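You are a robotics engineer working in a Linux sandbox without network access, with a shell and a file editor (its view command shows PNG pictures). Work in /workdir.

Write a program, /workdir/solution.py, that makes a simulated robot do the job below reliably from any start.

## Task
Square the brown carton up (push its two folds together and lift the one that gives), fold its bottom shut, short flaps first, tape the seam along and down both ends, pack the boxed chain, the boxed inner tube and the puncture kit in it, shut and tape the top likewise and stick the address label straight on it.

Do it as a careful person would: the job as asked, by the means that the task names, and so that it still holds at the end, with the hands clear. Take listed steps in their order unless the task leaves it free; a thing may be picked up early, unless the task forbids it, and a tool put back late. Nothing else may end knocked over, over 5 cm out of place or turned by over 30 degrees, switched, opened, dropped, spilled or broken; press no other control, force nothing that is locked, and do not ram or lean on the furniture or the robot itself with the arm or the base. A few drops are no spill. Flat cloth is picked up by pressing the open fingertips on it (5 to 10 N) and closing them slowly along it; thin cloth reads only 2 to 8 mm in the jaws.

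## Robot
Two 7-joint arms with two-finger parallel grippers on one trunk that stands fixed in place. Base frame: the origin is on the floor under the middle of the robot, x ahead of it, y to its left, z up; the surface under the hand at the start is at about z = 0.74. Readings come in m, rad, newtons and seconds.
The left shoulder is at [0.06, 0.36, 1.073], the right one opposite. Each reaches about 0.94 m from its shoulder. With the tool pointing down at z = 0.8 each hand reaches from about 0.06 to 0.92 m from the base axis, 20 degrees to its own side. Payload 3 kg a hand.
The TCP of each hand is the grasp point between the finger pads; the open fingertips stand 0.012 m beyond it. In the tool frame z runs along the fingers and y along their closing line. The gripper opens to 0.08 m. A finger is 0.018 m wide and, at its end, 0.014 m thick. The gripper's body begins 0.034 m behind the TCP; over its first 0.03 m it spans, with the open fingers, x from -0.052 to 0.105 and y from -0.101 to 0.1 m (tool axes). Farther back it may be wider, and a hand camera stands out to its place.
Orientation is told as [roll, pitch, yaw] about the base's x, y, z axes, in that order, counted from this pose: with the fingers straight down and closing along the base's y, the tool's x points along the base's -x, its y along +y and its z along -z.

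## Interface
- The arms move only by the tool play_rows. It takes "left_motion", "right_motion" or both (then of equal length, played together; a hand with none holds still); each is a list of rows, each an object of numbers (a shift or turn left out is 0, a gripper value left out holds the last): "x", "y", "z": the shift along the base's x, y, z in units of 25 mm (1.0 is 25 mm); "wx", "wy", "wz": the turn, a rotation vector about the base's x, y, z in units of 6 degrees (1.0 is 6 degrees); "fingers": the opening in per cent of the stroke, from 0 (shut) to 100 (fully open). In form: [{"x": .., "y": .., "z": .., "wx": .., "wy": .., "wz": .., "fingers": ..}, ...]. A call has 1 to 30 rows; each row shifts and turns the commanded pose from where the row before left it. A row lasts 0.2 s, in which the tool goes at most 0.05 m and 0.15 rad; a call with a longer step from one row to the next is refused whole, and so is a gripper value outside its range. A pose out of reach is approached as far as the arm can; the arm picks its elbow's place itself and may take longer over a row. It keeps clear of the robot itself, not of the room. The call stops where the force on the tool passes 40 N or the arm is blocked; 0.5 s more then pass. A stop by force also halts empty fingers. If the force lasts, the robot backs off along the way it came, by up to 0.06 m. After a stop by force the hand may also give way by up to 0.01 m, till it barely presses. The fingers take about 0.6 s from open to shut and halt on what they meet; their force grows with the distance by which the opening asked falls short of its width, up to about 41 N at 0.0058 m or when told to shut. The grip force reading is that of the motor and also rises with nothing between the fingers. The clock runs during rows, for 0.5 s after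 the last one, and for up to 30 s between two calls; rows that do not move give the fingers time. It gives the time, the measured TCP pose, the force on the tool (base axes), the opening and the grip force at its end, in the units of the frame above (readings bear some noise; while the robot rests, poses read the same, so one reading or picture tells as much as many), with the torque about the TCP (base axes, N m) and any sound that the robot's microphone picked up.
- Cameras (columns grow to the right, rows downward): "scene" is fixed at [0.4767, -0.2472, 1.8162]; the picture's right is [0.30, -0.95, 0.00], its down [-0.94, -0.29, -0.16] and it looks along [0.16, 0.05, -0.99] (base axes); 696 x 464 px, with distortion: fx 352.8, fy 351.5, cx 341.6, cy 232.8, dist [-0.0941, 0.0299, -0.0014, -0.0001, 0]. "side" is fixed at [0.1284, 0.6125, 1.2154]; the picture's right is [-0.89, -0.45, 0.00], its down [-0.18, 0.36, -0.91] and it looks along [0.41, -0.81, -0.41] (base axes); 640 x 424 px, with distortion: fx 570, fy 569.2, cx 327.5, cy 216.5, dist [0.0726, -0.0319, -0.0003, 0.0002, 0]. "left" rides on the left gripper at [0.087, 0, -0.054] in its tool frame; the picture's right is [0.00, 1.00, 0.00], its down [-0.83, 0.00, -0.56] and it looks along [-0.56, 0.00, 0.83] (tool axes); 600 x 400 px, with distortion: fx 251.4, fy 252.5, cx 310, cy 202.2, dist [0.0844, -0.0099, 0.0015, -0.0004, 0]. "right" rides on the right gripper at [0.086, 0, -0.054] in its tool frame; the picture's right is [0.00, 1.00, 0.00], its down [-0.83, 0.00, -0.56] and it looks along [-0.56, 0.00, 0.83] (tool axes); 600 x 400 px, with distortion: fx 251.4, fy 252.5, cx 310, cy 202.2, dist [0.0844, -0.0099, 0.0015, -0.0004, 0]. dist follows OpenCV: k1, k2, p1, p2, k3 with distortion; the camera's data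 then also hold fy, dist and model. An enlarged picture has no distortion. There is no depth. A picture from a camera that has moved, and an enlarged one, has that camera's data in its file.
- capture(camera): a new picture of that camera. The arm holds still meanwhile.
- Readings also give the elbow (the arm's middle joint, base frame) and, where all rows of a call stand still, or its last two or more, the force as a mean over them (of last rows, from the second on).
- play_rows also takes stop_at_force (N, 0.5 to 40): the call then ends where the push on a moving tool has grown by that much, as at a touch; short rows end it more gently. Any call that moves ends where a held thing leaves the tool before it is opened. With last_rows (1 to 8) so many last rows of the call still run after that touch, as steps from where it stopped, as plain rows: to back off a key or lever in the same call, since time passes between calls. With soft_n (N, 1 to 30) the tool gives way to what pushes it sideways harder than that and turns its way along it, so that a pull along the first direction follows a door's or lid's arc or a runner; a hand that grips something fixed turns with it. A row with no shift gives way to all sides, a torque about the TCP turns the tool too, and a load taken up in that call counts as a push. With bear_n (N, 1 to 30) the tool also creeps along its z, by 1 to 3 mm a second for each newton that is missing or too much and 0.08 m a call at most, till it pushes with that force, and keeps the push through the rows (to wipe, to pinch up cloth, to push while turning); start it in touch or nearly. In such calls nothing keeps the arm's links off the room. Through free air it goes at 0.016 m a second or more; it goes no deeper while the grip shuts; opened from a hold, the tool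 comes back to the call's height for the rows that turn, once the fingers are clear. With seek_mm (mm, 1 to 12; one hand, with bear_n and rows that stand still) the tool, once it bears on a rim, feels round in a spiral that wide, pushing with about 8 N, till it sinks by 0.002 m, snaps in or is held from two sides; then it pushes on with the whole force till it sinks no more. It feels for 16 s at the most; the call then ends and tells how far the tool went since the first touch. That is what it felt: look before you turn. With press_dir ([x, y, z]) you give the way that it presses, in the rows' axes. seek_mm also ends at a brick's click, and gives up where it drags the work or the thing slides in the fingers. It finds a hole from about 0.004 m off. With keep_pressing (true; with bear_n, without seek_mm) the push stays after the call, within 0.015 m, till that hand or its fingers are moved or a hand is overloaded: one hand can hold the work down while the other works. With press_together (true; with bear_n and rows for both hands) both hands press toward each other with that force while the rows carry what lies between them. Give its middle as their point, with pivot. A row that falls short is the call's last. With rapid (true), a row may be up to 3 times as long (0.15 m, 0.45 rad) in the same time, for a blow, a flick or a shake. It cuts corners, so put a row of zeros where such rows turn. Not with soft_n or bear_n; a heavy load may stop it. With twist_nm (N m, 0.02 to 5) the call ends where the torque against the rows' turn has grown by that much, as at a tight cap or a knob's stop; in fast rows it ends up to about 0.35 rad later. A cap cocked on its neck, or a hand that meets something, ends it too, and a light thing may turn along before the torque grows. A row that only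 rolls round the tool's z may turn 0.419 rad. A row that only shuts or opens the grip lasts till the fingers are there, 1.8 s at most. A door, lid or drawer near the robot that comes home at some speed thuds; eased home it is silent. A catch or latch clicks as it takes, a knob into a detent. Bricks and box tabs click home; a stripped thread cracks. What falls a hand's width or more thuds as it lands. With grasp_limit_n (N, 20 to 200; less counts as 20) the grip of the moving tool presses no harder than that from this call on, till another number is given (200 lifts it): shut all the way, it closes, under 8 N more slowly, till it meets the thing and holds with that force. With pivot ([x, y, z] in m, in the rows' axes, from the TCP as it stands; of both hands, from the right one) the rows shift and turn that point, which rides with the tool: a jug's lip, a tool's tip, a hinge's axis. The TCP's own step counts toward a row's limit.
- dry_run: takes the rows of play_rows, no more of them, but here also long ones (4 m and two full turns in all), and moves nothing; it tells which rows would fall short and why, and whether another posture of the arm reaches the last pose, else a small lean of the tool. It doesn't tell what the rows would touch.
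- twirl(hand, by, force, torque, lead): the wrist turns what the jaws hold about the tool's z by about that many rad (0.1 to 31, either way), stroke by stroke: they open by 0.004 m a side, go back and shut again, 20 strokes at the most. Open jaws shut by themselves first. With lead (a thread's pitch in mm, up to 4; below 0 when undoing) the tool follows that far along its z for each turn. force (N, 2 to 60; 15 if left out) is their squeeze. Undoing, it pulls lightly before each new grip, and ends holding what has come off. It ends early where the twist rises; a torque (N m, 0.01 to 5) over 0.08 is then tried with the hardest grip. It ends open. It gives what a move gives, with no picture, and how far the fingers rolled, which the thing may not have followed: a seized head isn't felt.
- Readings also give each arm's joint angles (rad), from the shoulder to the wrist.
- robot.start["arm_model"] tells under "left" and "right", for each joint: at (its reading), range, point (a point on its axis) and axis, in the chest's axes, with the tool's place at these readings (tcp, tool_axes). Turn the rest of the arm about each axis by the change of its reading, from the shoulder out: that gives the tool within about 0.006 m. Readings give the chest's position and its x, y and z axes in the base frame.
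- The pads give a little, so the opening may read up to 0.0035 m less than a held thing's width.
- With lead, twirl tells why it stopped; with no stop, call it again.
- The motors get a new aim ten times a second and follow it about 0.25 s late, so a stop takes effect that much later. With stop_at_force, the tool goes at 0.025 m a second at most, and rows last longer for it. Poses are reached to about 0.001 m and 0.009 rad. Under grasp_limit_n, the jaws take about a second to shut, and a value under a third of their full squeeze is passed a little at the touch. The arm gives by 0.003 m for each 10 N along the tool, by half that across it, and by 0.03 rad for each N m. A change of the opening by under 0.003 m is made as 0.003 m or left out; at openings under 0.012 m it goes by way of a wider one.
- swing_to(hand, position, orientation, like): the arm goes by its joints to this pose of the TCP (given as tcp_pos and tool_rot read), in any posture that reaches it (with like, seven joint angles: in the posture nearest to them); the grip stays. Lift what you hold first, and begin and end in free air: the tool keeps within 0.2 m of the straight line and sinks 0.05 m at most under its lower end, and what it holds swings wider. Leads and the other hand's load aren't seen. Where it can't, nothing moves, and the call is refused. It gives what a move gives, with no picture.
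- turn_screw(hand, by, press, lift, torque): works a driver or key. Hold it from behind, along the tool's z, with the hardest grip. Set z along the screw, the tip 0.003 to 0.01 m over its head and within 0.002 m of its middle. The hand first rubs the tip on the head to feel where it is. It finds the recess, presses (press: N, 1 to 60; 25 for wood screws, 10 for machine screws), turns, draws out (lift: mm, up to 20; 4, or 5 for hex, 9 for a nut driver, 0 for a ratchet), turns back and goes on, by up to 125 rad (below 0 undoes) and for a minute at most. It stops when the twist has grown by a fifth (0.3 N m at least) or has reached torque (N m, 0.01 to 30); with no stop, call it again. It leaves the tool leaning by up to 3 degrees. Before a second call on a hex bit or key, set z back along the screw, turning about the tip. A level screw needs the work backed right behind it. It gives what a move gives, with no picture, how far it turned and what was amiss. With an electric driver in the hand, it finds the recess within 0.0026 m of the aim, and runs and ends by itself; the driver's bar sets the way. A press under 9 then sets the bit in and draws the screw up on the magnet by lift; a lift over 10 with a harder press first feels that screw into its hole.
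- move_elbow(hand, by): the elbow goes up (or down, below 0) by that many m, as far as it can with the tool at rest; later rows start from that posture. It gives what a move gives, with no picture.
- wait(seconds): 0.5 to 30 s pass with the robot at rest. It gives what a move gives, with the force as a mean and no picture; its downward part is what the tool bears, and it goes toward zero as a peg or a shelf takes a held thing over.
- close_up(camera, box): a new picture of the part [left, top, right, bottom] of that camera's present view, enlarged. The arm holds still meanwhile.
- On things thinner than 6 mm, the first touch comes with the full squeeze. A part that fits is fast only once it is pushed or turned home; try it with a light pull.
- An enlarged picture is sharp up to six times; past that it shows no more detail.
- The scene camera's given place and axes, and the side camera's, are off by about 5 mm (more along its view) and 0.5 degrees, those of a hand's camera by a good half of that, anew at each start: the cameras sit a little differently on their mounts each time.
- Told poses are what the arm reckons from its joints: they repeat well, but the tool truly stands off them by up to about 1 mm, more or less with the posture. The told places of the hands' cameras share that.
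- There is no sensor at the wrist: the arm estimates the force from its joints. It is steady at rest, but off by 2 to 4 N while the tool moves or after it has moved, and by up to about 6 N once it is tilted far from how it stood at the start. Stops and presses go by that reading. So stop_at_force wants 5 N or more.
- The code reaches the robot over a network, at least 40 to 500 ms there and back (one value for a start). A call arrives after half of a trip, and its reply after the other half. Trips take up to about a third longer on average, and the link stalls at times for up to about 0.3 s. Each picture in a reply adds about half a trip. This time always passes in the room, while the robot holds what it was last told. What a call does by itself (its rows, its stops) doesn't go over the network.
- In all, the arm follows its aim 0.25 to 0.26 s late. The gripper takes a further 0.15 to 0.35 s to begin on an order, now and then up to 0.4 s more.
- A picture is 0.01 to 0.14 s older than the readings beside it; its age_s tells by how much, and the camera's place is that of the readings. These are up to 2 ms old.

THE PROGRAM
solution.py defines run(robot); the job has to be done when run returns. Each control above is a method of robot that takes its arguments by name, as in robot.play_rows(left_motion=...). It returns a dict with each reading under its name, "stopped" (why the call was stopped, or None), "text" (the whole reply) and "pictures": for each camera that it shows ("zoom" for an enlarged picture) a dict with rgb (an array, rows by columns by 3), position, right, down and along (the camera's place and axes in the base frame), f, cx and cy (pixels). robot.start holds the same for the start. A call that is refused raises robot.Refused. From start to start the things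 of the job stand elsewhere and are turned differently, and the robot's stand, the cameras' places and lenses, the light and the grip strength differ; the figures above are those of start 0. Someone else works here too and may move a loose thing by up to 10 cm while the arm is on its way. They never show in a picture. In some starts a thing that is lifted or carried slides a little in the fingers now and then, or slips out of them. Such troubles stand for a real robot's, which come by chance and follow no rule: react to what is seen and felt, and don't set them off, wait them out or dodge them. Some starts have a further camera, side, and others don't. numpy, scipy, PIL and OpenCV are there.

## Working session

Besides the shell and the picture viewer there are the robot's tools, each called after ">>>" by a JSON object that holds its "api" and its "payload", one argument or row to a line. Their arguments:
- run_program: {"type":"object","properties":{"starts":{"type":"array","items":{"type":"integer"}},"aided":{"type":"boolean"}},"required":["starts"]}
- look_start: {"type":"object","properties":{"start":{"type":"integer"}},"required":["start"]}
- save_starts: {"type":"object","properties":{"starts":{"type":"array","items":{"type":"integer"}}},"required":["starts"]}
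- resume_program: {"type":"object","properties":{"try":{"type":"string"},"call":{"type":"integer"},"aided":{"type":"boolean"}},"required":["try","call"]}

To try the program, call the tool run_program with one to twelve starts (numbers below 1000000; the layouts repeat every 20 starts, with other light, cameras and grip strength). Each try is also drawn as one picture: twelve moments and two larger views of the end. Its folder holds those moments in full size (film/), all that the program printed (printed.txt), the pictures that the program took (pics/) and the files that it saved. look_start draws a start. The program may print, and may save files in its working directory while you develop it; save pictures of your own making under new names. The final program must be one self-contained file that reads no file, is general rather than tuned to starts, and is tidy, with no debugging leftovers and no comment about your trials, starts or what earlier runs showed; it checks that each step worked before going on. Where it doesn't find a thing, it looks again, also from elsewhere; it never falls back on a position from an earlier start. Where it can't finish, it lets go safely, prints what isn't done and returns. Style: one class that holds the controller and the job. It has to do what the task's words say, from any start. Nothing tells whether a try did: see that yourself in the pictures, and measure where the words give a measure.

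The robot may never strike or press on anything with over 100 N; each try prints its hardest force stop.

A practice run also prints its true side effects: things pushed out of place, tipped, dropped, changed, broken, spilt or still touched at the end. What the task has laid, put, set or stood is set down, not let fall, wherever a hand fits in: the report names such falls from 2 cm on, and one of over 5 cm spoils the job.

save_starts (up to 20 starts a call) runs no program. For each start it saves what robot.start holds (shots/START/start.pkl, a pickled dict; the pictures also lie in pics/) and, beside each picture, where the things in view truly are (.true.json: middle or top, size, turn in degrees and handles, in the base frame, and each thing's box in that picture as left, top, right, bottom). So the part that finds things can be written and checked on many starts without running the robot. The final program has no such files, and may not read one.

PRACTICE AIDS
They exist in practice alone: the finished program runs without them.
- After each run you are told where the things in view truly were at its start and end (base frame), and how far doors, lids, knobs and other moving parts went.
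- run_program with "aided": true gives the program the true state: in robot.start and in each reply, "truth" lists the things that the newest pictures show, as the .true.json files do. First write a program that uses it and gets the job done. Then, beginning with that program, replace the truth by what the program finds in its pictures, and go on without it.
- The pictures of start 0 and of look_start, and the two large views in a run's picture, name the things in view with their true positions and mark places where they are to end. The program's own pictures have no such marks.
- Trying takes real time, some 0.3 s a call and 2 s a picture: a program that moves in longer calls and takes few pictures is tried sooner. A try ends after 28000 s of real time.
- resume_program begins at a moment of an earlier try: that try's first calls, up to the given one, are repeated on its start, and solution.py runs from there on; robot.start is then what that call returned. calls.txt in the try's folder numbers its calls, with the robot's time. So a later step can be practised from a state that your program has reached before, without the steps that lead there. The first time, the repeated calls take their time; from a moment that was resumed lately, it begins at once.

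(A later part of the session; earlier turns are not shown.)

```bash
cd /workdir && sed -n 500,590p src/e_job.py; for s in 105 212 216 213; do echo == $s; tail -32 runs/081_start$s/trace.txt | cut -c1-260; done
```

```text
        self.make_room(self.splaying_job(), *self.packing_jobs())
        out, back = splaying()
        self.travel(out[0], self.place)
        self.move(out[1:], self.place)
        self.pause(9)
        self.move(back, self.place)
        self.angles[2:4] = -79
        self.find_carton(2, 3)
        if max(self.angles[2:4]) > -66:
            raise Failure("the long flaps did not stay out")

    def is_packed(self, name):
        """Whether a thing is to be seen in the carton, on its floor or on another thing."""
        views = self.find_carton()
        walls = [placed(self.place, box) for box in carton_boxes(self.stance, self.angles)]
        for reach, floor, x in itertools.product((0.025, 0.06), (0.006, 0.05), (0, -0.06)):
            thing = shape(goods_boxes(name, floor), colour=SHAPES[name].colour)
            place, quality = self.fit(views, thing, shifted(self.place, x, 0, 90), reach, 600 * reach, walls)
            if quality > 0.36 and (abs(seen_from(self.place, (origin(place), EYE))[0]) < (0.1, 0.04, 1)).all():
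                return True
        return False

    def pack(self, name, attempt):
        if not (attempt and self.is_packed(name)):
            if attempt:
                self.search(name)
            self.put_in(name)
            if not self.is_packed(name):
                raise Failure(f"the {name} is not in the carton")
        del self.things[name]

    def put_in(self, name):
        for _ in range(4):
            hand, yaw = self.make_room(*self.packing_jobs())
            grasp, goal = grasping(name, hand, yaw), lowering(name, hand)
            self.travel(key_at(self.things[name], raised(grasp, 0.15)) | parked(other(hand)))
            if self.take(name, grasp, GOODS[name][1], 25):
                break
        else:
            raise Failure(f"the {name} does not stay in its place")
        self.travel(raised(goal, 0.08), self.place, speed=0.035)
        self.move([raised(goal, 0.025)], self.place, 0.015)
        self.move([goal], self.place, 0.005, stop_at_force=9)
        self.grip([hand], GOODS[name][1] + 0.009)
        del self.load[hand]
        self.step({hand: Z * 0.04}, speed=0.01)
        if name == CHAIN:
            self.clear_middle(hand)

    def clear_middle(self, hand):
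        """Open the fingers in the middle of the carton, which clears it for the other things."""
        key = {hand: (vec(0.002, 0, 0.033), lowering(TUBE, hand)[hand][1], 0)}
        self.travel(raised(key, 0.03), self.place)
        self.gently([key], self.place)
        for opening in (0.03, 0.045, 0.062, 0.045):
            self.grip([hand], opening)

    def lay_label(self):
        """Peel the label off the feeder and lay it on the carton."""
        top, peel = HINGE["upright"] + BOARD / 2, peeling()
        self.make_room(self.labelling_job())
        target = origin(self.things[LABEL_NAME]) + Z * LABEL_HEIGHT
        self.travel({"right": lookout(target, 200, 0.08, 0.22)} | parked("left"), ceiling=0.13, slack=0.1)
        self.locate(LABEL_NAME, "right")
        self.swing("right", placed(self.things[LABEL_NAME], raised(peel[0], 0.16)["right"]), WITH_LABEL)
        self.move(peel[:1], self.things[LABEL_NAME], 0.025)
        self.move(peel[1:], self.things[LABEL_NAME], 0.006)
        self.grip(["right"], 0)
        if self.gap("right") > 0.003:
            raise Failure("the fingers did not shut on the label")
        self.move([{"right": (peel[-1]["right"][0] + shift, peel[-1]["right"][1], None)}
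                   for shift in (Z * 0.02, vec(0.01, 0, 0.06), vec(0.01, 0, 0.13))], self.things[LABEL_NAME], 0.008)
        lay = laying(top)
        self.move(lay[:1], self.place, 0.025)
        self.move(lay[1:], self.place, 0.005)
        self.grip(["right"], 0.012)
        position, axes, _ = lay[-1]["right"]
        self.move([{"right": (position + shift, axes, None)} for shift in ((-0.015, 0, 0.001), (-0.04, 0, 0.003))],
                  self.place, 0.005)
        self.step({"right": Z * 0.17}, speed=0.03)
        self.swing("right", placed(self.place, (vec(0, -0.1, 0.28), down(60))), BESIDE)

    def find_label(self):
        """The label's place on the carton, or None."""
        views = self.find_carton()
        thing = shape(label_boxes(HINGE["upright"] + BOARD / 2), colour=SHAPES[LABEL_NAME].colour)
        label, quality = self.fit(views, thing, shifted(self.place, -0.007, -0.036), 0.04, 15)
        return label if quality > 0.3 else None

    def stick_label(self, attempt):
        top, label = HINGE["upright"] + BOARD / 2, self.find_label() if attempt else None
== 105
400 t1004/5697 play_rows travel let_go l p[0.38  0.379 1.08 ] F[-0.2, 1.5, 2.0] g0.0801 q[ 0.08 -0.75 -0.13  2.72 -0.1   1.17 -1.02] r p[ 0.38 -0.6   1.08] F[1.0, -0.2, -0.6] g0.0798 q[ 0.08 -0.58 -0.65  2.5  -0.38  1.15 -1.38]  [('rton', [0.64, -0.084, 0.787]
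401 t1008/6089 play_rows travel watch l p[ 0.547 -0.016  1.08 ] F[0.1, 2.8, 0.9] g0.0801 q[ 0.43  0.08  0.21  2.02  0.17  0.81 -0.6 ] r p[ 0.674 -0.291  1.082] F[1.1, 0.3, -1.4] g0.0798 q[ 0.51  0.3  -0.54  1.67  0.42  1.35 -2.15] bT90 bW92 fT90 lB90 lT90 lW88
402 t1010/6301 play_rows travel watch l p[ 0.547 -0.016  1.08 ] F[0.2, 2.6, 1.1] g0.0801 q[ 0.43  0.08  0.21  2.02  0.16  0.81 -0.6 ] r p[ 0.675 -0.291  1.08 ] F[0.5, -0.3, -0.6] g0.0798 q[ 0.51  0.31 -0.54  1.67  0.42  1.35 -2.15] bT90 bW92 fT90 lB90 lT90 lW8
403 t0/6342 capture watch find_carton bT90 bW92 fT90 lB90 lT90 lW88 rB90 rT90 rW88 [('rton', [0.64, -0.084, 0.787], -26.0, 90)]
404 t0/6396 capture watch find_carton bT90 bW92 fT90 lB90 lT90 lW88 rB90 rT90 rW88 [('rton', [0.64, -0.084, 0.787], -26.0, 90)]
405 t1013/6761 play_rows travel watch l p[ 0.546 -0.014  1.08 ] F[0.1, 2.2, 0.4] g0.0801 q[ 0.42  0.08  0.21  2.03  0.17  0.81 -0.6 ] r p[ 0.674 -0.289  1.08 ] F[1.1, -0.4, -0.3] g0.0798 q[ 0.51  0.31 -0.54  1.67  0.41  1.35 -2.14] bT90 bW92 fT90 lB90 lT90 lW8
406 t1014/6897 play_rows travel watch l p[ 0.546 -0.014  1.081] F[0.1, 2.6, 0.4] g0.0801 q[ 0.42  0.08  0.21  2.03  0.17  0.81 -0.6 ] r p[ 0.674 -0.289  1.08 ] F[1.1, -0.3, -0.3] g0.0798 q[ 0.51  0.31 -0.54  1.67  0.41  1.35 -2.14] bT90 bW92 fT90 lB90 lT90 lW8
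407 t0/6951 capture watch find_carton bT90 bW92 fT90 lB90 lT90 lW88 rB90 rT90 rW88 [('rton', [0.64, -0.084, 0.787], -26.0, 90)]
408 t0/6997 capture watch find_carton bT90 bW92 fT90 lB90 lT90 lW88 rB90 rT90 rW88 [('rton', [0.64, -0.084, 0.787], -26.0, 90)]
409 t1021/7649 play_rows step let_go l p[0.445 0.226 1.102] F[-0.7, 1.1, 0.4] g0.0801 q[ 0.28 -0.5   0.03  2.52  0.11  1.05 -0.84] r p[ 0.651 -0.252  0.974] F[0.8, -0.4, -1.1] g0.0302 q[ 0.81  0.36 -0.71  1.95  0.42  0.99 -0.69] bB90 bT90 bW92 fB90 fT90 lT90 r
410 t1024/7932 play_rows travel let_go l p[0.379 0.38  1.079] F[1.0, 1.4, 0.8] g0.0801 q[ 0.09 -0.75 -0.14  2.72 -0.1   1.18 -1.02] r p[ 0.38  -0.6    1.079] F[1.2, 0.6, -0.3] g0.0798 q[ 0.38 -0.76 -0.89  2.48 -0.6   1.26 -1.19]  [('rton', [0.64, -0.084, 0.787
411 t1025/8039 play_rows travel let_go l p[0.379 0.38  1.08 ] F[1.0, 1.7, 0.6] g0.0801 q[ 0.09 -0.75 -0.14  2.72 -0.1   1.18 -1.02] r p[ 0.38  -0.6    1.079] F[1.0, -0.4, 0.1] g0.0798 q[ 0.38 -0.76 -0.88  2.48 -0.6   1.26 -1.19]  [('rton', [0.64, -0.084, 0.787
412 t1029/8336 play_rows travel watch l p[ 0.545 -0.015  1.081] F[-1.2, 2.2, 1.3] g0.0801 q[ 0.44  0.08  0.2   2.02  0.15  0.82 -0.59] r p[ 0.674 -0.289  1.081] F[1.0, 0.0, -0.4] g0.0798 q[ 2.19 -0.58 -1.91  1.68 -0.29  1.31 -1.69] bT90 bW92 fT90 lB90 lT90 lW8
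413 t1031/8475 play_rows untwist travel r p[ 0.674 -0.289  1.081] F[1.3, -0.2, -0.1] g0.0798 q[ 2.19 -0.58 -1.91  1.68 -0.29  1.31 -1.69] bT90 bW92 fT90 lB90 lT90 lW88 rB90 rT90 rW88 [('rton', [0.64, -0.084, 0.787], -26.0, 90)]
414 t1036/8858 swing_to untwist travel r p[ 0.674 -0.29   1.081] F[0.8, -0.3, 0.2] g0.0798 q[-0.22  0.28  0.29  1.69  0.18  1.29 -2.  ] bT90 bW92 fT90 lB90 lT90 lW88 rB90 rT90 rW88 [('rton', [0.64, -0.084, 0.787], -26.0, 90)]
415 t1037/8970 play_rows travel watch l p[ 0.545 -0.015  1.081] F[-0.1, 0.9, 0.4] g0.0801 q[ 0.44  0.08  0.2   2.02  0.16  0.82 -0.59] r p[ 0.674 -0.29   1.08 ] F[1.0, -0.2, 0.4] g0.0798 q[-0.22  0.28  0.29  1.69  0.18  1.29 -2.  ] bT90 bW92 fT90 lB90 lT90 lW8
416 t0/8982 capture watch find_carton bT90 bW92 fT90 lB90 lT90 lW88 rB90 rT90 rW88 [('rton', [0.64, -0.084, 0.787], -26.0, 90)]
417 t0/9005 capture watch find_carton bT90 bW92 fT90 lB90 lT90 lW88 rB90 rT90 rW88 [('rton', [0.64, -0.084, 0.787], -26.0, 90)]
418 t1040/9023 play_rows travel watch l p[ 0.546 -0.016  1.08 ] F[0.6, 1.0, 0.8] g0.0801 q[ 0.43  0.08  0.2   2.02  0.17  0.81 -0.6 ] r p[ 0.674 -0.291  1.081] F[1.0, -0.1, -0.2] g0.0798 q[-0.22  0.28  0.29  1.68  0.18  1.31 -2.  ] bT90 bW92 fT90 lB90 lT90 lW8
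419 t1042/9029 play_rows travel watch l p[ 0.546 -0.016  1.08 ] F[0.6, 1.1, 0.8] g0.0801 q[ 0.43  0.08  0.2   2.02  0.17  0.81 -0.6 ] r p[ 0.674 -0.291  1.081] F[1.0, 0.0, -0.1] g0.0798 q[-0.22  0.28  0.29  1.68  0.18  1.31 -2.  ] bT90 bW92 fT90 lB90 lT90 lW88
420 t0/9036 capture watch find_carton bT90 bW92 fT90 lB90 lT90 lW88 rB90 rT90 rW88 [('rton', [0.64, -0.084, 0.787], -26.0, 90)]
421 t0/9043 capture watch find_carton bT90 bW92 fT90 lB90 lT90 lW88 rB90 rT90 rW88 [('rton', [0.64, -0.084, 0.787], -26.0, 90)]
422 t1049/9053 play_rows travel stick_label l p[0.379 0.38  1.08 ] F[-0.5, 1.8, 0.5] g0.0801 q[ 0.09 -0.76 -0.14  2.72 -0.1   1.17 -1.02] r p[ 0.627 -0.203  0.882] F[0.3, 0.3, 0.5] g0.0304 q[ 0.3   0.38 -0.02  2.08  0.02  0.68  0.73] bB90 bT90 bW92 fB90 fT90 l
423 t1050/9059 play_rows travel stick_label l p[0.38 0.38 1.08] F[-0.9, 2.4, 0.6] g0.0801 q[ 0.09 -0.76 -0.14  2.72 -0.1   1.17 -1.02] r p[ 0.626 -0.202  0.857] F[0.3, -0.3, -1.0] g0.0304 q[ 0.3   0.43 -0.02  2.08  0.02  0.63  0.73] bB90 bT90 bW92 fB90 fT90 lB
424 t1057/9064 play_rows stick_label f r p[ 0.554 -0.166  0.849] F[0.5, -0.6, -0.4] g0.0304 q[ 0.38  0.32 -0.    2.29  0.    0.53  0.84] bB90 bT90 bW92 fB90 fT90 lB90 lT90 lW88 rB90 rT90 [('rton', [0.64, -0.084, 0.787], -26.0, 90)]
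425 t1058/9065 play_rows stick_label f r p[ 0.554 -0.166  0.856] F[0.5, -1.4, -2.4] g0.0304 q[ 0.38  0.3  -0.    2.29  0.    0.55  0.84] bB90 bT90 bW92 fB90 fT90 lB90 lT90 lW88 rB90 rT90 [('rton', [0.64, -0.084, 0.787], -26.0, 90)]
426 t1064/9068 play_rows travel watch l p[ 0.545 -0.014  1.08 ] F[-0.1, 2.3, -0.6] g0.0801 q[ 0.44  0.08  0.2   2.02  0.17  0.82 -0.61] r p[ 0.675 -0.29   1.081] F[0.2, 0.0, -0.8] g0.0801 q[-0.07  0.28  0.13  1.67  0.23  1.31 -2.04] bT90 bW92 fT90 lB90 lT90 lW
427 t1065/9070 play_rows travel watch l p[ 0.546 -0.014  1.08 ] F[-0.3, 2.3, -1.2] g0.0801 q[ 0.44  0.08  0.2   2.02  0.17  0.81 -0.61] r p[ 0.675 -0.29   1.08 ] F[0.6, -0.2, -0.8] g0.0801 q[-0.07  0.28  0.13  1.67  0.23  1.31 -2.03] bT90 bW92 fT90 lB90 lT90 l
428 t0/9070 capture watch find_carton bT90 bW92 fT90 lB90 lT90 lW88 rB90 rT90 rW88 [('rton', [0.64, -0.084, 0.787], -26.0, 90)]
429 t0/9071 capture watch find_carton bT90 bW92 fT90 lB90 lT90 lW88 rB90 rT90 rW88 [('rton', [0.64, -0.084, 0.787], -26.0, 90)]
430 t1070/9075 play_rows travel stick_label l p[0.379 0.38  1.08 ] F[0.3, 1.3, 0.7] g0.0801 q[ 0.1  -0.76 -0.14  2.72 -0.11  1.17 -1.01] r p[ 0.38 -0.6   1.08] F[-0.1, -0.7, 0.0] g0.0801 q[-0.45 -0.47 -0.18  2.52 -0.09  1.08 -1.62]  [('rton', [0.64, -0.084, 0.
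431 t1071/9076 play_rows travel stick_label l p[0.38 0.38 1.08] F[0.4, 1.2, 0.5] g0.0801 q[ 0.1  -0.76 -0.14  2.72 -0.11  1.17 -1.01] r p[ 0.38 -0.6   1.08] F[-0.2, -0.8, 0.0] g0.0801 q[-0.45 -0.47 -0.18  2.52 -0.09  1.08 -1.62]  [('rton', [0.64, -0.084, 0.787
== 212
368 t885/1613 play_rows lay_label stick_label r p[ 0.547 -0.164  0.858] F[2.8, -0.4, 0.9] g0.0003 q[ 0.48  0.3   0.06  2.4  -1.79  0.8   1.03] bB90 bT90 bW92 fB90 fT90 lB90 lT90 lW88 rB90 rT90 [('rton', [0.64, -0.084, 0.787], -26.0, 90)]
369 t887/1616 play_rows lay_label stick_label r p[ 0.547 -0.164  0.858] F[3.3, 0.3, 2.6] g0.0122 q[ 0.48  0.3   0.06  2.4  -1.79  0.8   1.03] bB90 bT90 bW92 fB90 fT90 lB90 lT90 lW88 rB90 rT90 [('rton', [0.64, -0.084, 0.787], -26.0, 90)]
370 t889/1702 play_rows lay_label stick_label r p[ 0.511 -0.147  0.861] F[2.1, 0.0, -0.2] g0.0122 q[ 0.52  0.26  0.1   2.46 -1.73  0.85  1.05] bB90 bT90 bW92 fB90 fT90 lB90 lT90 lW88 rB90 rT90 [('rton', [0.64, -0.084, 0.787], -26.0, 90)]
371 t890/1834 play_rows step lay_label r p[ 0.511 -0.147  1.031] F[1.5, 1.5, -1.5] g0.0122 q[ 0.51 -0.18  0.11  2.52 -1.36  0.82  0.55] bB90 bT90 bW92 fB90 fT90 lB90 lT90 lW88 rT90 rW88 [('rton', [0.64, -0.084, 0.787], -26.0, 90)]
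372 t894/2045 swing_to lay_label stick_label r p[ 0.564 -0.244  1.02 ] F[-0.9, 1.1, -2.4] g0.0122 q[-1.18 -0.16  1.38  2.24  0.19  0.94 -0.49] bB90 bT90 bW92 fT90 lT90 lW88 rB90 rT90 rW88 [('rton', [0.64, -0.084, 0.787], -26.0, 90)]
373 t898/2264 play_rows travel watch l p[ 0.544 -0.016  1.08 ] F[-1.6, -1.8, -0.2] g0.0799 q[ 0.39  0.08  0.25  2.02  0.15  0.81 -0.59] r p[ 0.674 -0.29   1.082] F[-1.9, 1.1, -0.4] g0.0795 q[-0.97  0.64  1.28  1.67 -0.34  1.34 -1.66] bT90 bW92 fT90 lB90 lT90 l
374 t900/2353 play_rows untwist travel r p[ 0.674 -0.29   1.083] F[-0.8, 0.7, -2.0] g0.0795 q[-0.97  0.64  1.28  1.66 -0.34  1.35 -1.66] bT90 bW92 fT90 lB90 lT90 lW88 rB90 rT90 rW88 [('rton', [0.64, -0.084, 0.787], -26.0, 90)]
375 t902/2501 swing_to untwist travel r p[ 0.674 -0.291  1.08 ] F[-1.8, 0.0, -1.9] g0.0795 q[-0.31  0.29  0.4   1.68  0.15  1.3  -1.98] bT90 bW92 fT90 lB90 lT90 lW88 rB90 rT90 rW88 [('rton', [0.64, -0.084, 0.787], -26.0, 90)]
376 t904/2619 play_rows travel watch l p[ 0.545 -0.017  1.08 ] F[-0.6, -0.9, -0.5] g0.0799 q[ 0.39  0.08  0.25  2.02  0.15  0.81 -0.59] r p[ 0.673 -0.292  1.08 ] F[0.3, 0.3, -1.5] g0.0795 q[-0.31  0.28  0.4   1.69  0.15  1.29 -1.98] bT90 bW92 fT90 lB90 lT90 lW
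377 t0/2628 capture watch find_carton bT90 bW92 fT90 lB90 lT90 lW88 rB90 rT90 rW88 [('rton', [0.64, -0.084, 0.787], -26.0, 90)]
378 t0/2651 capture watch find_carton bT90 bW92 fT90 lB90 lT90 lW88 rB90 rT90 rW88 [('rton', [0.64, -0.084, 0.787], -26.0, 90)]
379 t912/3300 play_rows step let_go l p[0.385 0.364 1.102] F[0.3, -0.4, 1.9] g0.0799 q[ 0.09 -0.75 -0.1   2.66 -0.05  1.22 -1.02] r p[ 0.635 -0.223  0.913] F[-0.2, 1.3, -3.0] g0.0297 q[ 0.15  0.33  0.09  2.06 -0.01  0.75  0.53] bB90 bT90 bW92 fB90 fT90 lT90 rB
380 t915/3563 play_rows travel let_go l p[0.381 0.381 1.08 ] F[-0.5, -0.2, 0.6] g0.0799 q[ 0.06 -0.75 -0.12  2.72 -0.08  1.17 -1.04] r p[ 0.38 -0.6   1.08] F[0.7, 2.8, -1.5] g0.0799 q[-0.15 -0.51 -0.45  2.51 -0.24  1.11 -1.49]  [('rton', [0.64, -0.084, 0.787],
381 t916/3568 play_rows travel let_go l p[0.38  0.381 1.08 ] F[0.0, 0.0, 1.6] g0.0799 q[ 0.06 -0.75 -0.12  2.72 -0.08  1.17 -1.04] r p[ 0.38 -0.6   1.08] F[1.3, 1.3, -2.3] g0.0799 q[-0.15 -0.51 -0.45  2.51 -0.24  1.11 -1.49]  [('rton', [0.64, -0.084, 0.787], -
382 t920/3579 play_rows travel watch l p[ 0.545 -0.017  1.08 ] F[-1.1, -1.4, 1.0] g0.0799 q[ 0.4   0.08  0.24  2.02  0.15  0.81 -0.59] r p[ 0.672 -0.292  1.082] F[-1.3, 0.6, -2.7] g0.0799 q[ 0.26  0.27 -0.25  1.68  0.33  1.33 -2.09] bT90 bW92 fT90 lB90 lT90 lW
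383 t922/3589 play_rows travel watch l p[ 0.545 -0.017  1.08 ] F[-1.1, -1.3, 0.9] g0.0799 q[ 0.4   0.08  0.24  2.02  0.15  0.81 -0.59] r p[ 0.673 -0.291  1.08 ] F[0.9, -0.1, -1.3] g0.0799 q[ 0.26  0.27 -0.25  1.68  0.33  1.32 -2.09] bT90 bW92 fT90 lB90 lT90 lW
< truncated lines 142-155 >
... t0/3676 capture watch find_carton bT90 bW92 fT90 lB90 lT90 lW88 rB90 rT90 rW88 [('rton', [0.64, -0.084, 0.787], -26.0, 90)]
398 t954/3681 play_rows travel stick_label l p[0.38  0.379 1.08 ] F[-0.1, -1.6, -0.9] g0.0799 q[ 0.06 -0.74 -0.1   2.71 -0.08  1.18 -1.03] r p[ 0.382 -0.6    1.08 ] F[-1.5, 0.2, 0.1] g0.0799 q[-0.01 -0.54 -0.57  2.5  -0.32  1.14 -1.42]  [('rton', [0.64, -0.084
399 t956/3682 play_rows travel stick_label l p[0.38  0.379 1.079] F[0.0, -0.2, 0.4] g0.0799 q[ 0.06 -0.74 -0.1   2.71 -0.08  1.18 -1.03] r p[ 0.38 -0.6   1.08] F[0.7, 1.7, -1.2] g0.0799 q[-0.01 -0.55 -0.57  2.5  -0.32  1.14 -1.42]  [('rton', [0.64, -0.084, 0.7
== 216
340 t882/1684 play_rows lay_label stick_label r p[ 0.584 -0.155  0.858] F[3.2, -0.6, 1.1] g0.0004 q[-0.2   0.48  0.73  2.3  -1.91  1.01  0.9 ] bB90 bT90 bW92 fB90 fT90 lB90 lT90 lW88 rT90 rW88 [('rton', [0.678, -0.076, 0.787], -26.0, 90)]
341 t884/1686 play_rows lay_label stick_label r p[ 0.584 -0.155  0.858] F[2.1, 0.2, 1.0] g0.0123 q[-0.2   0.48  0.73  2.3  -1.91  1.01  0.9 ] bB90 bT90 bW92 fB90 fT90 lB90 lT90 lW88 rT90 rW88 [('rton', [0.677, -0.076, 0.787], -26.0, 90)]
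342 t886/1780 play_rows lay_label stick_label r p[ 0.547 -0.137  0.861] F[0.7, -1.6, -0.6] g0.0123 q[-0.16  0.43  0.77  2.37 -1.85  1.04  0.94] bB90 bT90 bW92 fB90 fT90 lB90 lT90 lW88 rT90 rW88 [('rton', [0.677, -0.076, 0.787], -26.0, 90)]
343 t888/1897 play_rows step lay_label r p[ 0.547 -0.138  1.031] F[1.4, -0.4, 0.1] g0.0123 q[-0.25 -0.12  0.82  2.43 -1.34  0.71  0.5 ] bB90 bT90 bW92 fB90 fT90 lB90 lT90 lW88 rT90 rW88 [('rton', [0.677, -0.076, 0.787], -26.0, 90)]
344 t892/2087 swing_to lay_label stick_label r p[ 0.602 -0.235  1.02 ] F[-0.2, -0.2, -1.6] g0.0123 q[ 0.88  0.1  -0.67  2.11  0.08  0.96 -0.42] bB90 bT90 bW92 fB90 fT90 lB90 lT90 lW88 rT90 rW88 [('rton', [0.677, -0.076, 0.787], -26.0, 90)]
345 t896/2310 play_rows travel watch l p[ 0.582 -0.006  1.081] F[-0.6, 1.3, -0.9] g0.08 q[ 0.41  0.15  0.18  1.92  0.15  0.84 -0.64] r p[ 0.71  -0.282  1.08 ] F[1.9, -0.2, -2.8] g0.0796 q[ 0.46  0.44 -0.51  1.49  0.46  1.42 -2.14] bB90 bT90 bW92 fT90 lB90 lT90
346 t898/2444 play_rows travel watch l p[ 0.58  -0.008  1.08 ] F[-0.1, 1.8, -0.8] g0.08 q[ 0.42  0.15  0.18  1.93  0.15  0.84 -0.63] r p[ 0.71  -0.283  1.08 ] F[0.9, -0.4, -2.8] g0.0796 q[ 0.45  0.44 -0.51  1.49  0.46  1.41 -2.15] bB90 bT90 bW92 fT90 lB90 lT90
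347 t0/2452 capture watch find_carton bB90 bT90 bW92 fT90 lB90 lT90 lW88 rT90 rW88 [('rton', [0.677, -0.076, 0.787], -26.0, 90)]
348 t0/2487 capture watch find_carton bB90 bT90 bW92 fT90 lB90 lT90 lW88 rT90 rW88 [('rton', [0.677, -0.076, 0.787], -26.0, 90)]
349 t907/3142 play_rows step let_go l p[0.396 0.354 1.102] F[1.4, 2.2, -0.5] g0.08 q[ 0.13 -0.72 -0.11  2.64 -0.04  1.19 -0.99] r p[ 0.674 -0.216  0.917] F[0.9, -0.5, -1.3] g0.0302 q[ 0.97  0.6  -0.84  1.87  0.59  0.92  0.07] bB90 bT90 bW92 fB90 fT90 lB90 lT90
350 t910/3376 play_rows travel let_go l p[0.38 0.38 1.08] F[0.2, 1.2, 0.4] g0.08 q[ 0.09 -0.75 -0.13  2.72 -0.1   1.17 -1.02] r p[ 0.38 -0.6   1.08] F[2.0, 0.4, -0.3] g0.08 q[ 0.56 -0.94 -0.99  2.46 -0.76  1.39 -1.06]  [('rton', [0.677, -0.076, 0.787], -26.0, 
351 t912/3383 play_rows travel let_go l p[0.38  0.38  1.081] F[0.2, 0.7, 0.6] g0.08 q[ 0.09 -0.75 -0.13  2.72 -0.1   1.17 -1.02] r p[ 0.38 -0.6   1.08] F[1.5, 0.6, -1.4] g0.08 q[ 0.56 -0.93 -0.99  2.45 -0.75  1.39 -1.06]  [('rton', [0.677, -0.076, 0.787], -26.
352 t915/3394 play_rows travel watch l p[ 0.581 -0.008  1.08 ] F[1.0, 1.6, -0.7] g0.08 q[ 0.42  0.15  0.18  1.92  0.16  0.84 -0.64] r p[ 0.709 -0.282  1.08 ] F[1.3, -0.5, -3.2] g0.08 q[ 2.27 -0.85 -1.8   1.49 -0.56  1.45 -1.55] bB90 bT90 bW92 fT90 lB90 lT90 lW
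353 t916/3405 play_rows untwist travel r p[ 0.709 -0.282  1.079] F[2.4, -0.2, -3.7] g0.08 q[ 2.27 -0.85 -1.8   1.49 -0.56  1.45 -1.55] bB90 bT90 bW92 fT90 lB90 lT90 lW88 rT90 rW88 [('rton', [0.677, -0.076, 0.787], -26.0, 90)]
354 t921/3414 swing_to untwist travel r p[ 0.71  -0.283  1.08 ] F[1.2, -1.0, -2.1] g0.08 q[-0.29  0.42  0.42  1.51  0.1   1.34 -1.93] bB90 bT90 bW92 fT90 lB90 lT90 lW88 rT90 rW88 [('rton', [0.677, -0.076, 0.787], -26.0, 90)]
355 t922/3419 play_rows travel watch l p[ 0.581 -0.008  1.08 ] F[1.4, 2.9, -0.7] g0.08 q[ 0.42  0.15  0.18  1.93  0.16  0.84 -0.64] r p[ 0.71  -0.281  1.081] F[2.1, -0.5, -2.1] g0.08 q[-0.29  0.42  0.42  1.51  0.1   1.34 -1.93] bB90 bT90 bW92 fT90 lB90 lT90 lW
356 t0/3425 capture watch find_carton bB90 bT90 bW92 fT90 lB90 lT90 lW88 rT90 rW88 [('rton', [0.677, -0.076, 0.787], -26.0, 90)]
357 t0/3430 capture watch find_carton bB90 bT90 bW92 fT90 lB90 lT90 lW88 rT90 rW88 [('rton', [0.677, -0.076, 0.787], -26.0, 90)]
358 t926/3445 play_rows travel watch l p[ 0.581 -0.008  1.08 ] F[1.3, 3.0, -0.7] g0.08 q[ 0.42  0.15  0.18  1.93  0.16  0.84 -0.64] r p[ 0.709 -0.283  1.08 ] F[2.8, 0.3, -2.4] g0.08 q[-0.29  0.42  0.42  1.51  0.1   1.34 -1.94] bB90 bT90 bW92 fT90 lB90 lT90 lW8
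359 t927/3455 play_rows travel watch l p[ 0.581 -0.008  1.08 ] F[1.4, 3.0, -0.8] g0.08 q[ 0.42  0.15  0.18  1.93  0.16  0.84 -0.64] r p[ 0.709 -0.283  1.08 ] F[2.8, 0.3, -2.5] g0.08 q[-0.29  0.42  0.42  1.51  0.1   1.34 -1.93] bB90 bT90 bW92 fT90 lB90 lT90 lW8
360 t0/3465 capture watch find_carton bB90 bT90 bW92 fT90 lB90 lT90 lW88 rT90 rW88 [('rton', [0.677, -0.076, 0.787], -26.0, 90)]
361 t0/3476 capture watch find_carton bB90 bT90 bW92 fT90 lB90 lT90 lW88 rT90 rW88 [('rton', [0.677, -0.076, 0.787], -26.0, 90)]
362 t935/3492 play_rows travel stick_label l p[0.378 0.38  1.08 ] F[0.3, -0.1, 1.2] g0.08 q[ 0.09 -0.75 -0.13  2.72 -0.1   1.18 -1.02] r p[ 0.665 -0.195  0.882] F[-0.6, 0.8, -0.9] g0.0296 q[ 0.27  0.48 -0.    1.92  0.    0.74  0.74] bB90 bT90 bW92 fB90 fT90 lB
363 t937/3502 play_rows travel stick_label l p[0.379 0.38  1.08 ] F[0.1, 0.5, -0.2] g0.08 q[ 0.09 -0.75 -0.13  2.72 -0.1   1.18 -1.02] r p[ 0.664 -0.195  0.856] F[1.5, 1.4, -2.1] g0.0296 q[ 0.27  0.52 -0.    1.92  0.    0.7   0.74] bB90 bT90 bW92 fB90 fT90 lB9
364 t943/3507 play_rows stick_label f r p[ 0.593 -0.158  0.848] F[2.0, 0.0, -0.6] g0.0296 q[ 0.35  0.41  0.01  2.15 -0.01  0.58  0.84] bB90 bT90 bW92 fB90 fT90 lB90 lT90 lW88 rT90 rW88 [('rton', [0.677, -0.076, 0.787], -26.0, 90)]
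365 t945/3509 play_rows stick_label f r p[ 0.593 -0.158  0.856] F[0.9, 0.8, -1.9] g0.0296 q[ 0.35  0.39  0.01  2.15 -0.01  0.6   0.84] bB90 bT90 bW92 fB90 fT90 lB90 lT90 lW88 rT90 rW88 [('rton', [0.677, -0.076, 0.787], -26.0, 90)]
366 t950/3512 play_rows travel watch l p[ 0.581 -0.008  1.08 ] F[0.3, 2.0, 0.1] g0.08 q[ 0.42  0.15  0.18  1.93  0.15  0.84 -0.63] r p[ 0.71  -0.282  1.081] F[2.3, 0.2, -1.8] g0.08 q[-0.17  0.4   0.27  1.51  0.16  1.34 -1.97] bT90 bW92 fB90 fT90 lB90 lT90 lW88
367 t951/3513 play_rows travel watch l p[ 0.581 -0.008  1.08 ] F[0.6, 1.5, -0.4] g0.08 q[ 0.42  0.15  0.18  1.93  0.15  0.83 -0.64] r p[ 0.709 -0.283  1.08 ] F[2.1, 0.6, -1.3] g0.08 q[-0.17  0.4   0.27  1.51  0.16  1.34 -1.96] bB90 bT90 bW92 fT90 lB90 lT90 lW8
368 t0/3513 capture watch find_carton bB90 bT90 bW92 fT90 lB90 lT90 lW88 rT90 rW88 [('rton', [0.677, -0.076, 0.787], -26.0, 90)]
369 t0/3514 capture watch find_carton bB90 bT90 bW92 fT90 lB90 lT90 lW88 rT90 rW88 [('rton', [0.677, -0.076, 0.787], -26.0, 90)]
370 t958/3521 play_rows travel stick_label l p[0.38  0.381 1.08 ] F[1.1, 1.6, 0.7] g0.08 q[ 0.08 -0.75 -0.14  2.71 -0.09  1.17 -1.03] r p[ 0.38 -0.6   1.08] F[1.3, 1.7, -2.4] g0.08 q[-0.59 -0.46 -0.05  2.52 -0.02  1.09 -1.67]  [('rton', [0.677, -0.076, 0.787],
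371 t959/3522 play_rows travel stick_label l p[0.381 0.38  1.081] F[1.0, 1.7, 1.0] g0.08 q[ 0.08 -0.75 -0.14  2.71 -0.09  1.18 -1.03] r p[ 0.38 -0.6   1.08] F[1.0, 1.5, -2.3] g0.08 q[-0.59 -0.46 -0.05  2.52 -0.03  1.09 -1.67]  [('rton', [0.677, -0.076, 0.787],
== 213
329 t857/1682 play_rows travel return_gun r p[ 0.524 -0.567  0.948] F[0.9, -0.8, -0.9] g0.0499 q[-0.47  0.06  0.05  2.34  0.    0.75  0.79] bB90 bT90 bW92 fB90 fT90 lB90 lT90 lW88 rT90 [('rton', [0.69, -0.151, 0.787], -25.0, 90)]
330 t858/1683 play_rows travel return_gun r p[ 0.514 -0.576  0.947] F[-0.2, -0.6, 0.6] g0.0499 q[-0.48  0.05  0.04  2.36 -0.01  0.73  0.89] bB90 bT90 bW92 fB90 fT90 lB90 lT90 lW88 rT90 [('rton', [0.69, -0.151, 0.787], -25.0, 90)]
331 t859/1684 play_rows travel return_gun r p[ 0.514 -0.576  0.917] F[-1.4, -1.0, 1.1] g0.0499 q[-0.48  0.11  0.03  2.38 -0.01  0.66  0.9 ] bB90 bT90 bW92 fB90 fT90 lB90 lT90 lW88 rT90 [('rton', [0.69, -0.151, 0.787], -25.0, 90)]
332 t0/1684 capture locate return_gun bB90 bT90 bW92 fB90 fT90 lB90 lT90 lW88 rT90 [('rton', [0.69, -0.151, 0.787], -25.0, 90)]
333 t864/1690 play_rows travel lay_label l p[0.381 0.379 1.079] F[0.1, 2.2, 1.1] g0.08 q[-0.21 -0.75  0.13  2.72  0.1   1.16 -1.2 ] r p[ 0.775 -0.43   0.972] F[0.4, 0.7, -1.1] g0.08 q[-0.32  0.72  0.34  1.28 -0.28  1.28 -0.3 ] bB90 bT90 bW92 fT90 lT90 rB90 rT9
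334 t865/1691 play_rows travel lay_label l p[0.381 0.379 1.079] F[0.1, 2.0, 1.0] g0.08 q[-0.21 -0.75  0.13  2.72  0.1   1.16 -1.2 ] r p[ 0.774 -0.43   0.972] F[0.2, 0.4, -1.8] g0.08 q[-0.32  0.72  0.34  1.28 -0.27  1.28 -0.3 ] bB90 bT90 bW92 fT90 lT90 rB90 rT9
335 t0/1692 capture locate lay_label bB90 bT90 bW92 fT90 lT90 rB90 rT90 rW88 [('rton', [0.69, -0.151, 0.787], -25.0, 90)]
336 t870/1697 swing_to lay_label stick_label r p[ 0.699 -0.442  1.005] F[1.7, -1.5, -0.3] g0.08 q[-0.56  0.41  0.27  1.79 -2.33 -0.34  0.37] bB90 bT90 bW92 fT90 lT90 rB90 rT90 rW88 [('rton', [0.69, -0.151, 0.787], -25.0, 90)]
337 t872/1699 play_rows lay_label stick_label r p[ 0.701 -0.441  0.845] F[0.6, -1.5, 1.3] g0.0399 q[-0.96  0.86  0.74  1.83 -2.54  0.03  0.19] bB90 bT90 bW92 fT90 lT90 rB90 rT90 rW88 [('rton', [0.69, -0.151, 0.787], -25.0, 90)]
338 t874/1702 play_rows lay_label stick_label r p[ 0.73  -0.437  0.84 ] F[0.9, -1.4, 1.1] g0.026 q[-0.84  0.88  0.64  1.72 -2.44 -0.01  0.14] bB90 bT90 bW92 fB90 fT90 rB90 rT90 rW88 [('rton', [0.69, -0.151, 0.787], -25.0, 90)]
339 t876/1704 play_rows lay_label stick_label r p[ 0.729 -0.437  0.841] F[-0.2, -1.7, 1.3] g0.0003 q[-0.84  0.88  0.64  1.72 -2.44 -0.01  0.14] bB90 bT90 bW92 fB90 fT90 rB90 rT90 rW88 [('rton', [0.69, -0.151, 0.787], -25.0, 90)]
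340 t880/1712 play_rows lay_label stick_label r p[ 0.739 -0.436  0.971] F[0.9, 0.4, -1.0] g0.0003 q[-0.39  0.56  0.1   1.66 -2.18 -0.36  0.26] bB90 bT90 bW92 fT90 lT90 rB90 rT90 rW88 [('rton', [0.69, -0.151, 0.787], -25.0, 90)]
341 t883/1717 play_rows lay_label stick_label r p[ 0.612 -0.24   0.956] F[0.8, -0.1, -0.6] g0.0003 q[ 1.31  0.82 -1.33  1.9  -2.35 -0.57  1.71] bB90 bT90 bW92 fB90 fT90 lB90 lT90 lW88 rT90 rW88 [('rton', [0.69, -0.151, 0.787], -25.0, 90)]
342 t888/1726 play_rows lay_label stick_label r p[ 0.599 -0.234  0.858] F[0.8, -0.9, 1.1] g0.0003 q[ 1.44  0.84 -1.17  2.2  -2.13  0.06  1.64] bB90 bT90 bW92 fB90 fT90 lB90 lT90 lW88 rB90 rT90 [('rton', [0.69, -0.15, 0.787], -24.0, 90)]
343 t889/1730 play_rows lay_label stick_label r p[ 0.599 -0.234  0.859] F[0.4, -1.2, 2.2] g0.0123 q[ 1.44  0.83 -1.16  2.2  -2.14  0.07  1.64] bB90 bT90 bW92 fB90 fT90 lB90 lT90 lW88 rB90 rT90 [('rton', [0.69, -0.15, 0.787], -24.0, 90)]
344 t892/1745 play_rows lay_label stick_label r p[ 0.563 -0.217  0.861] F[0.3, -1.3, -0.5] g0.0123 q[ 1.59  0.81 -1.23  2.31 -2.03  0.09  1.57] bB90 bT90 bW92 fB90 fT90 lB90 lT90 lW88 rB90 rT90 [('rton', [0.689, -0.15, 0.787], -25.0, 90)]
345 t894/1746 play_rows step lay_label r p[ 0.563 -0.217  1.031] F[0.4, -0.5, -1.3] g0.0123 q[ 1.81  1.1  -1.79  2.24 -2.01 -0.49  1.51] bB90 bT90 bW92 fB90 fT90 lB90 lT90 lW88 rT90 rW88 [('rton', [0.689, -0.15, 0.787], -25.0, 90)]
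346 t898/1749 swing_to lay_label stick_label r p[ 0.62  -0.314  1.02 ] F[0.7, -1.6, -1.4] g0.0123 q[ 0.68  0.12 -0.61  2.09  0.08  0.96 -0.6 ] bB90 bT90 bW92 fT90 lB90 lT90 lW88 rB90 rT90 rW88 [('rton', [0.689, -0.15, 0.787], -25.0, 90)]
347 t902/1752 play_rows travel watch l p[ 0.598 -0.085  1.08 ] F[-1.4, 0.1, 0.8] g0.08 q[ 0.17  0.38  0.58  1.68 -0.11  0.9  -0.39] r p[ 0.726 -0.357  1.08 ] F[-0.2, -1.0, 1.5] g0.08 q[ 0.24  0.49 -0.4   1.39  0.41  1.47 -2.22] bT90 bW92 fT90 lB90 lT90 lW88 rB
348 t904/1754 play_rows travel watch l p[ 0.598 -0.086  1.081] F[-1.5, 0.2, 1.0] g0.08 q[ 0.17  0.38  0.58  1.68 -0.11  0.9  -0.39] r p[ 0.726 -0.359  1.08 ] F[0.0, -1.1, 1.9] g0.08 q[ 0.24  0.48 -0.4   1.39  0.41  1.47 -2.22] bT90 bW92 fT90 lB90 lT90 lW88 rB9
349 t0/1755 capture watch find_carton bT90 bW92 fT90 lB90 lT90 lW88 rB90 rT90 rW88 [('rton', [0.689, -0.15, 0.787], -25.0, 90)]
350 t0/1756 capture watch find_carton bT90 bW92 fT90 lB90 lT90 lW88 rB90 rT90 rW88 [('rton', [0.689, -0.15, 0.787], -25.0, 90)]
351 t912/1764 play_rows travel stick_label l p[0.379 0.381 1.081] F[0.6, -0.1, 1.0] g0.08 q[-0.22 -0.75  0.14  2.71  0.11  1.18 -1.21] r p[ 0.678 -0.27   0.883] F[1.1, -0.7, -0.4] g0.0301 q[ 0.83  0.62 -0.74  1.9   0.56  0.84  0.23] bB90 bT90 bW92 fB90 fT90 lB
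352 t913/1764 play_rows travel stick_label l p[0.379 0.381 1.081] F[0.3, 0.2, 0.4] g0.08 q[-0.22 -0.75  0.14  2.71  0.11  1.18 -1.21] r p[ 0.678 -0.269  0.858] F[1.1, 1.4, 0.2] g0.0301 q[ 0.8   0.66 -0.7   1.9   0.59  0.8   0.21] bB90 bT90 bW92 fB90 fT90 lB90 
353 t920/1769 play_rows stick_label f r p[ 0.605 -0.236  0.849] F[-0.7, 0.9, 0.0] g0.0301 q[ 0.97  0.52 -0.73  2.16  0.57  0.66  0.26] bB90 bT90 bW92 fB90 fT90 lB90 lT90 lW88 rB90 rT90 [('rton', [0.689, -0.15, 0.787], -25.0, 90)]
354 t921/1771 play_rows stick_label f r p[ 0.605 -0.235  0.858] F[-1.4, -0.5, -0.9] g0.0301 q[ 0.98  0.5  -0.75  2.16  0.55  0.67  0.28] bB90 bT90 bW92 fB90 fT90 lB90 lT90 lW88 rB90 rT90 [('rton', [0.689, -0.15, 0.787], -25.0, 90)]
355 t926/1774 play_rows travel watch l p[ 0.598 -0.084  1.081] F[-1.3, 0.5, 0.6] g0.08 q[ 0.16  0.38  0.58  1.68 -0.12  0.9  -0.39] r p[ 0.725 -0.359  1.08 ] F[-0.7, -1.3, 0.7] g0.0796 q[ 0.29  0.49 -0.47  1.4   0.45  1.47 -2.24] bT90 bW92 fT90 lB90 lT90 lW88 
356 t927/1774 play_rows travel watch l p[ 0.598 -0.084  1.08 ] F[-1.0, 0.1, 0.6] g0.08 q[ 0.16  0.38  0.58  1.68 -0.11  0.89 -0.39] r p[ 0.725 -0.36   1.08 ] F[-0.4, -0.5, 0.8] g0.0796 q[ 0.29  0.49 -0.47  1.4   0.45  1.47 -2.24] bT90 bW92 fT90 lB90 lT90 lW88 
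357 t0/1775 capture watch find_carton bT90 bW92 fT90 lB90 lT90 lW88 rB90 rT90 rW88 [('rton', [0.689, -0.15, 0.787], -25.0, 90)]
358 t0/1776 capture watch find_carton bT90 bW92 fT90 lB90 lT90 lW88 rB90 rT90 rW88 [('rton', [0.689, -0.15, 0.787], -25.0, 90)]
359 t933/1782 play_rows travel stick_label l p[0.38 0.38 1.08] F[0.4, -0.7, -0.3] g0.08 q[-0.24 -0.75  0.15  2.72  0.13  1.18 -1.22] r p[ 0.38  -0.599  1.08 ] F[1.5, 0.7, -0.1] g0.0796 q[ 0.05 -0.57 -0.63  2.5  -0.35  1.15 -1.4 ]  [('rton', [0.689, -0.15, 0.78
360 t934/1783 play_rows travel stick_label l p[0.38  0.38  1.081] F[-0.3, 0.0, -1.1] g0.08 q[-0.24 -0.75  0.16  2.71  0.12  1.18 -1.22] r p[ 0.381 -0.599  1.08 ] F[0.5, 0.2, 0.6] g0.0796 q[ 0.05 -0.57 -0.63  2.5  -0.35  1.15 -1.4 ]  [('rton', [0.689, -0.15, 0.
```

```bash
cd /workdir && cat src/b_arm.py
```

```text
class CartonPacker:
    """The robot's controller and the job."""

    def __init__(self, robot):
        self.robot, self.now = robot, dict(robot.start)
        self.arms = robot.start["arm_model"]
        self.chest = vec(*robot.start["chest position"]), np.transpose(robot.start["chest axes"])
        self.aim = {hand: self.pose(hand) for hand in SIDE}       # the poses that the rows shift
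        self.mount = {hand: np.zeros(6) for hand in SIDE}         # errors of the cameras' told places
        self.load = {}                                            # hand -> (thing held, hand's pose on it)
        self.things, self.clutter, self.edge, self.gun_home = {}, [], 0.0, None
        self.place, self.stance, self.angles = None, FLAT, np.zeros(5)
        self.former = None                                        # the carton before a change that may not have worked
        self.cuts = 0                                             # how often the tape was heard to part

    # ---------------------------------------------------------------------- arms

    def call(self, control, **arguments):
        reply = getattr(self.robot, control)(**arguments)
        self.now.update(reply)
        self.cuts += len(re.findall(r"\bsnap\b", reply.get("text", "")))
        for hand in re.findall(r"(left|right) hand\): the held thing left", reply.get("stopped") or ""):
            self.unload(hand)
        return reply

    def unload(self, hand):
        """Note that what a hand held now lies somewhere under it."""
        if hand in self.load:
            name, (position, hold) = self.load.pop(hand)
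            turn = self.pose(hand)[1] @ hold.T
            self.things[name] = vec(*(self.pose(hand)[0] - turn @ position)[:2], bearing_of(turn @ X))

    def pose(self, hand):
        return (vec(*self.now[hand + "_tcp_pos"]),
                Rotation.from_euler("xyz", self.now[hand + "_tool_rot"]).as_matrix() @ down(0))

    def gap(self, hand):
        return self.now[hand + "_finger_gap"]

    def force(self, hand):
        return vec(*self.now[hand + "_force"])

    def plan_rows(self, path, speed, turn):
        """Cut a path into rows: (the number of its key, the row for each hand, the poses after it)."""
        rows, aim, hands = [], dict(self.aim), {hand for key in path for hand in key}
        for number, key in enumerate(path):
            steps = {hand: np.zeros(6) for hand in hands}
            for hand, (position, axes, _) in key.items():
                steps[hand] = np.r_[position - aim[hand][0], Rotation.from_matrix(axes @ aim[hand][1].T).as_rotvec()]
            length = max(max(np.linalg.norm(s[:3]) / speed, np.linalg.norm(s[3:]) / turn) for s in steps.values())
            count, row = max(1, math.ceil(length - 0.02)), {}
            for hand, step in steps.items():
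                row[hand] = dict(zip(("x", "y", "z", "wx", "wy", "wz"), (step / count / ROW_UNITS).tolist()))
                if hand in key and key[hand][2] is not None:
                    row[hand]["fingers"] = min(100.0, 100 * float(key[hand][2]) / STROKE)
            for _ in range(count):
                aim = aim | {hand: (aim[hand][0] + step[:3] / count,
                                    Rotation.from_rotvec(step[3:] / count).as_matrix() @ aim[hand][1])
                             for hand, step in steps.items()}
                rows.append((number, row, aim))
        return rows

    def move(self, path, place=None, speed=0.012, turn=0.1, slack=0.006, **options):
        """Play a path, with at most that speed and turn in a row; tells whether a touch ended it.

        Where a hand falls short by no more than slack, the path goes on from there.
        """
        path = [key if place is None else key_at(place, key) for key in path]
        rows, again = self.plan_rows(path, speed, turn), False
        while rows:
            some, rows = rows[:30], rows[30:]
            motions = {hand + "_motion": [row[hand] for _, row, _ in some] for hand in some[0][1]}
            reply = self.call("play_rows", **motions, **options)
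            short = {hand: (int(row), float(by)) for hand, row, by in
                     re.findall(r"(left|right) hand out of reach.*row (\d+):.*short by ([\d.]+) m", reply["text"])}
            number, row, self.aim = some[max((row for row, _ in short.values()), default=len(some)) - 1]
            astray = row if reply["stopped"] or "bear_n" in options else short
            self.aim = self.aim | {hand: self.pose(hand) for hand in astray}
            if reply["stopped"]:
                if "as much as was asked" in reply["stopped"]:
                    return True
                raise Failure(reply["stopped"])
            if any(by > slack for _, by in short.values()):
                raise Failure("a pose is out of reach")
            if short:
                again = number > 0 or not again
                path = path[number + (not again):]
                rows = self.plan_rows(path, speed, turn)
        return False

    def gently(self, path, place=None, limit=9, **options):
        """Play a path on which the hands should meet no more than a small force."""
        if self.move(path, place, stop_at_force=limit, **options):
            raise Failure("a hand met something in its way")

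    def step(self, shifts, **options):
        """Shift hands along the base's axes."""
        key = {hand: (self.aim[hand][0] + shift, self.aim[hand][1], None) for hand, shift in shifts.items()}
        return self.move([key], **options)

    def grip(self, hands, opening, limit=200):
        self.call("play_rows", grasp_limit_n=limit,
                  **{hand + "_motion": [{"fingers": 100 * float(opening) / STROKE}] * 3 for hand in hands})

    def pause(self, seconds):
        self.call("wait", seconds=seconds)

    def swing(self, hand, pose, posture):
        """Take an arm by its joints to a pose, in about that posture."""
        self.call("swing_to", hand=hand, position=pose[0].tolist(), like=list(posture),
                  orientation=Rotation.from_matrix(pose[1] @ down(0).T).as_euler("xyz").tolist())
        self.aim[hand] = self.pose(hand)

    def lift_elbow(self, hand):
        """Raise an elbow that has sunk aside; the tool stays at rest."""
        for _ in range(4):
            if self.now[hand + "_joint angles"][2] > 0.9:
                self.call("move_elbow", hand=hand, by=0.03)

    def reach_below(self, hand, axes):
        """How far a hand and its load reach below the TCP."""
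        boxes = hand_boxes((np.zeros(3), axes), STROKE)
        if hand in self.load:
            name, (position, hold) = self.load[hand]
            boxes += [(axes @ hold.T @ (c - position), axes @ hold.T @ a, half) for c, a, half in SOLIDS[name]]
        return max(abs(a[2]) @ half - c[2] for c, a, half in boxes)

    def travel(self, key, place=None, ceiling=None, speed=0.045, slack=0.008):
        """Bring hands to poses through the free air over the work, turning each the way its wrist can."""
        def coordinates(hand, position, axes):
            tilt = Rotation.align_vectors([axes[:, 2]], [-Z])[0]
            yaw = bearing_of(tilt.inv().apply(axes[:, 1])) - 90
            return np.r_[position, tilt.as_rotvec(), wrap(yaw, -45 * SIDE[hand])]

        key = key if place is None else key_at(place, key)
        floor = TABLE + (ceiling or CEILING[self.stance])
        self.aim.update({hand: self.pose(hand) for hand in key})
        ends = {hand: (coordinates(hand, *self.aim[hand]), coordinates(hand, *goal[:2])) for hand, goal in key.items()}
        pieces = max(math.ceil(np.linalg.norm((b - a) * vec(0, 0, 0, 2, 2, 2, 0.025)) + 0.01) for a, b in ends.values())
        path = [{} for _ in range(pieces + 1)]
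        for hand, (a, b) in ends.items():
            for number, between in enumerate(np.linspace(a, b, pieces + 1)):
                axes = Rotation.from_rotvec(between[3:6]).as_matrix() @ down(between[6])
                height = max(between[2], floor + self.reach_below(hand, axes))
                path[number][hand] = vec(*between[:2], height), axes, key[hand][2] if number else None
        self.move(path, speed=speed, turn=0.14, slack=0.1)
        for hand in key:
            joints = self.now[hand + "_joint angles"]
            if abs(joints[4]) > 2.3 and joints[5] < 0:
                self.untwist(hand, path[-1][hand], floor, (0, 0.3, 0.2, joints[3], 0, 0.8, -0.8))
            elif abs(joints[2]) > 1.15 and hand not in self.load:
                self.untwist(hand, path[-1][hand], floor, (0, 0.3, 0.2, joints[3], 0, *joints[5:]))
        self.move([path[-1], key], speed=speed, turn=0.14, slack=slack)

    def untwist(self, hand, goal, floor, posture):
        """Bring an arm whose wrist has turned over or whose elbow has drifted aside back into a handy posture."""
        floor += 0.15 if hand in self.load else 0.05
        start, goal = ((vec(*position[:2], max(position[2], floor + self.reach_below(hand, axes))), axes, None)
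                       for position, axes in (self.pose(hand), goal[:2]))
        self.move([{hand: start}], speed=0.04, slack=0.1)
        with contextlib.suppress(self.robot.Refused):
            self.swing(hand, goal, posture)
```

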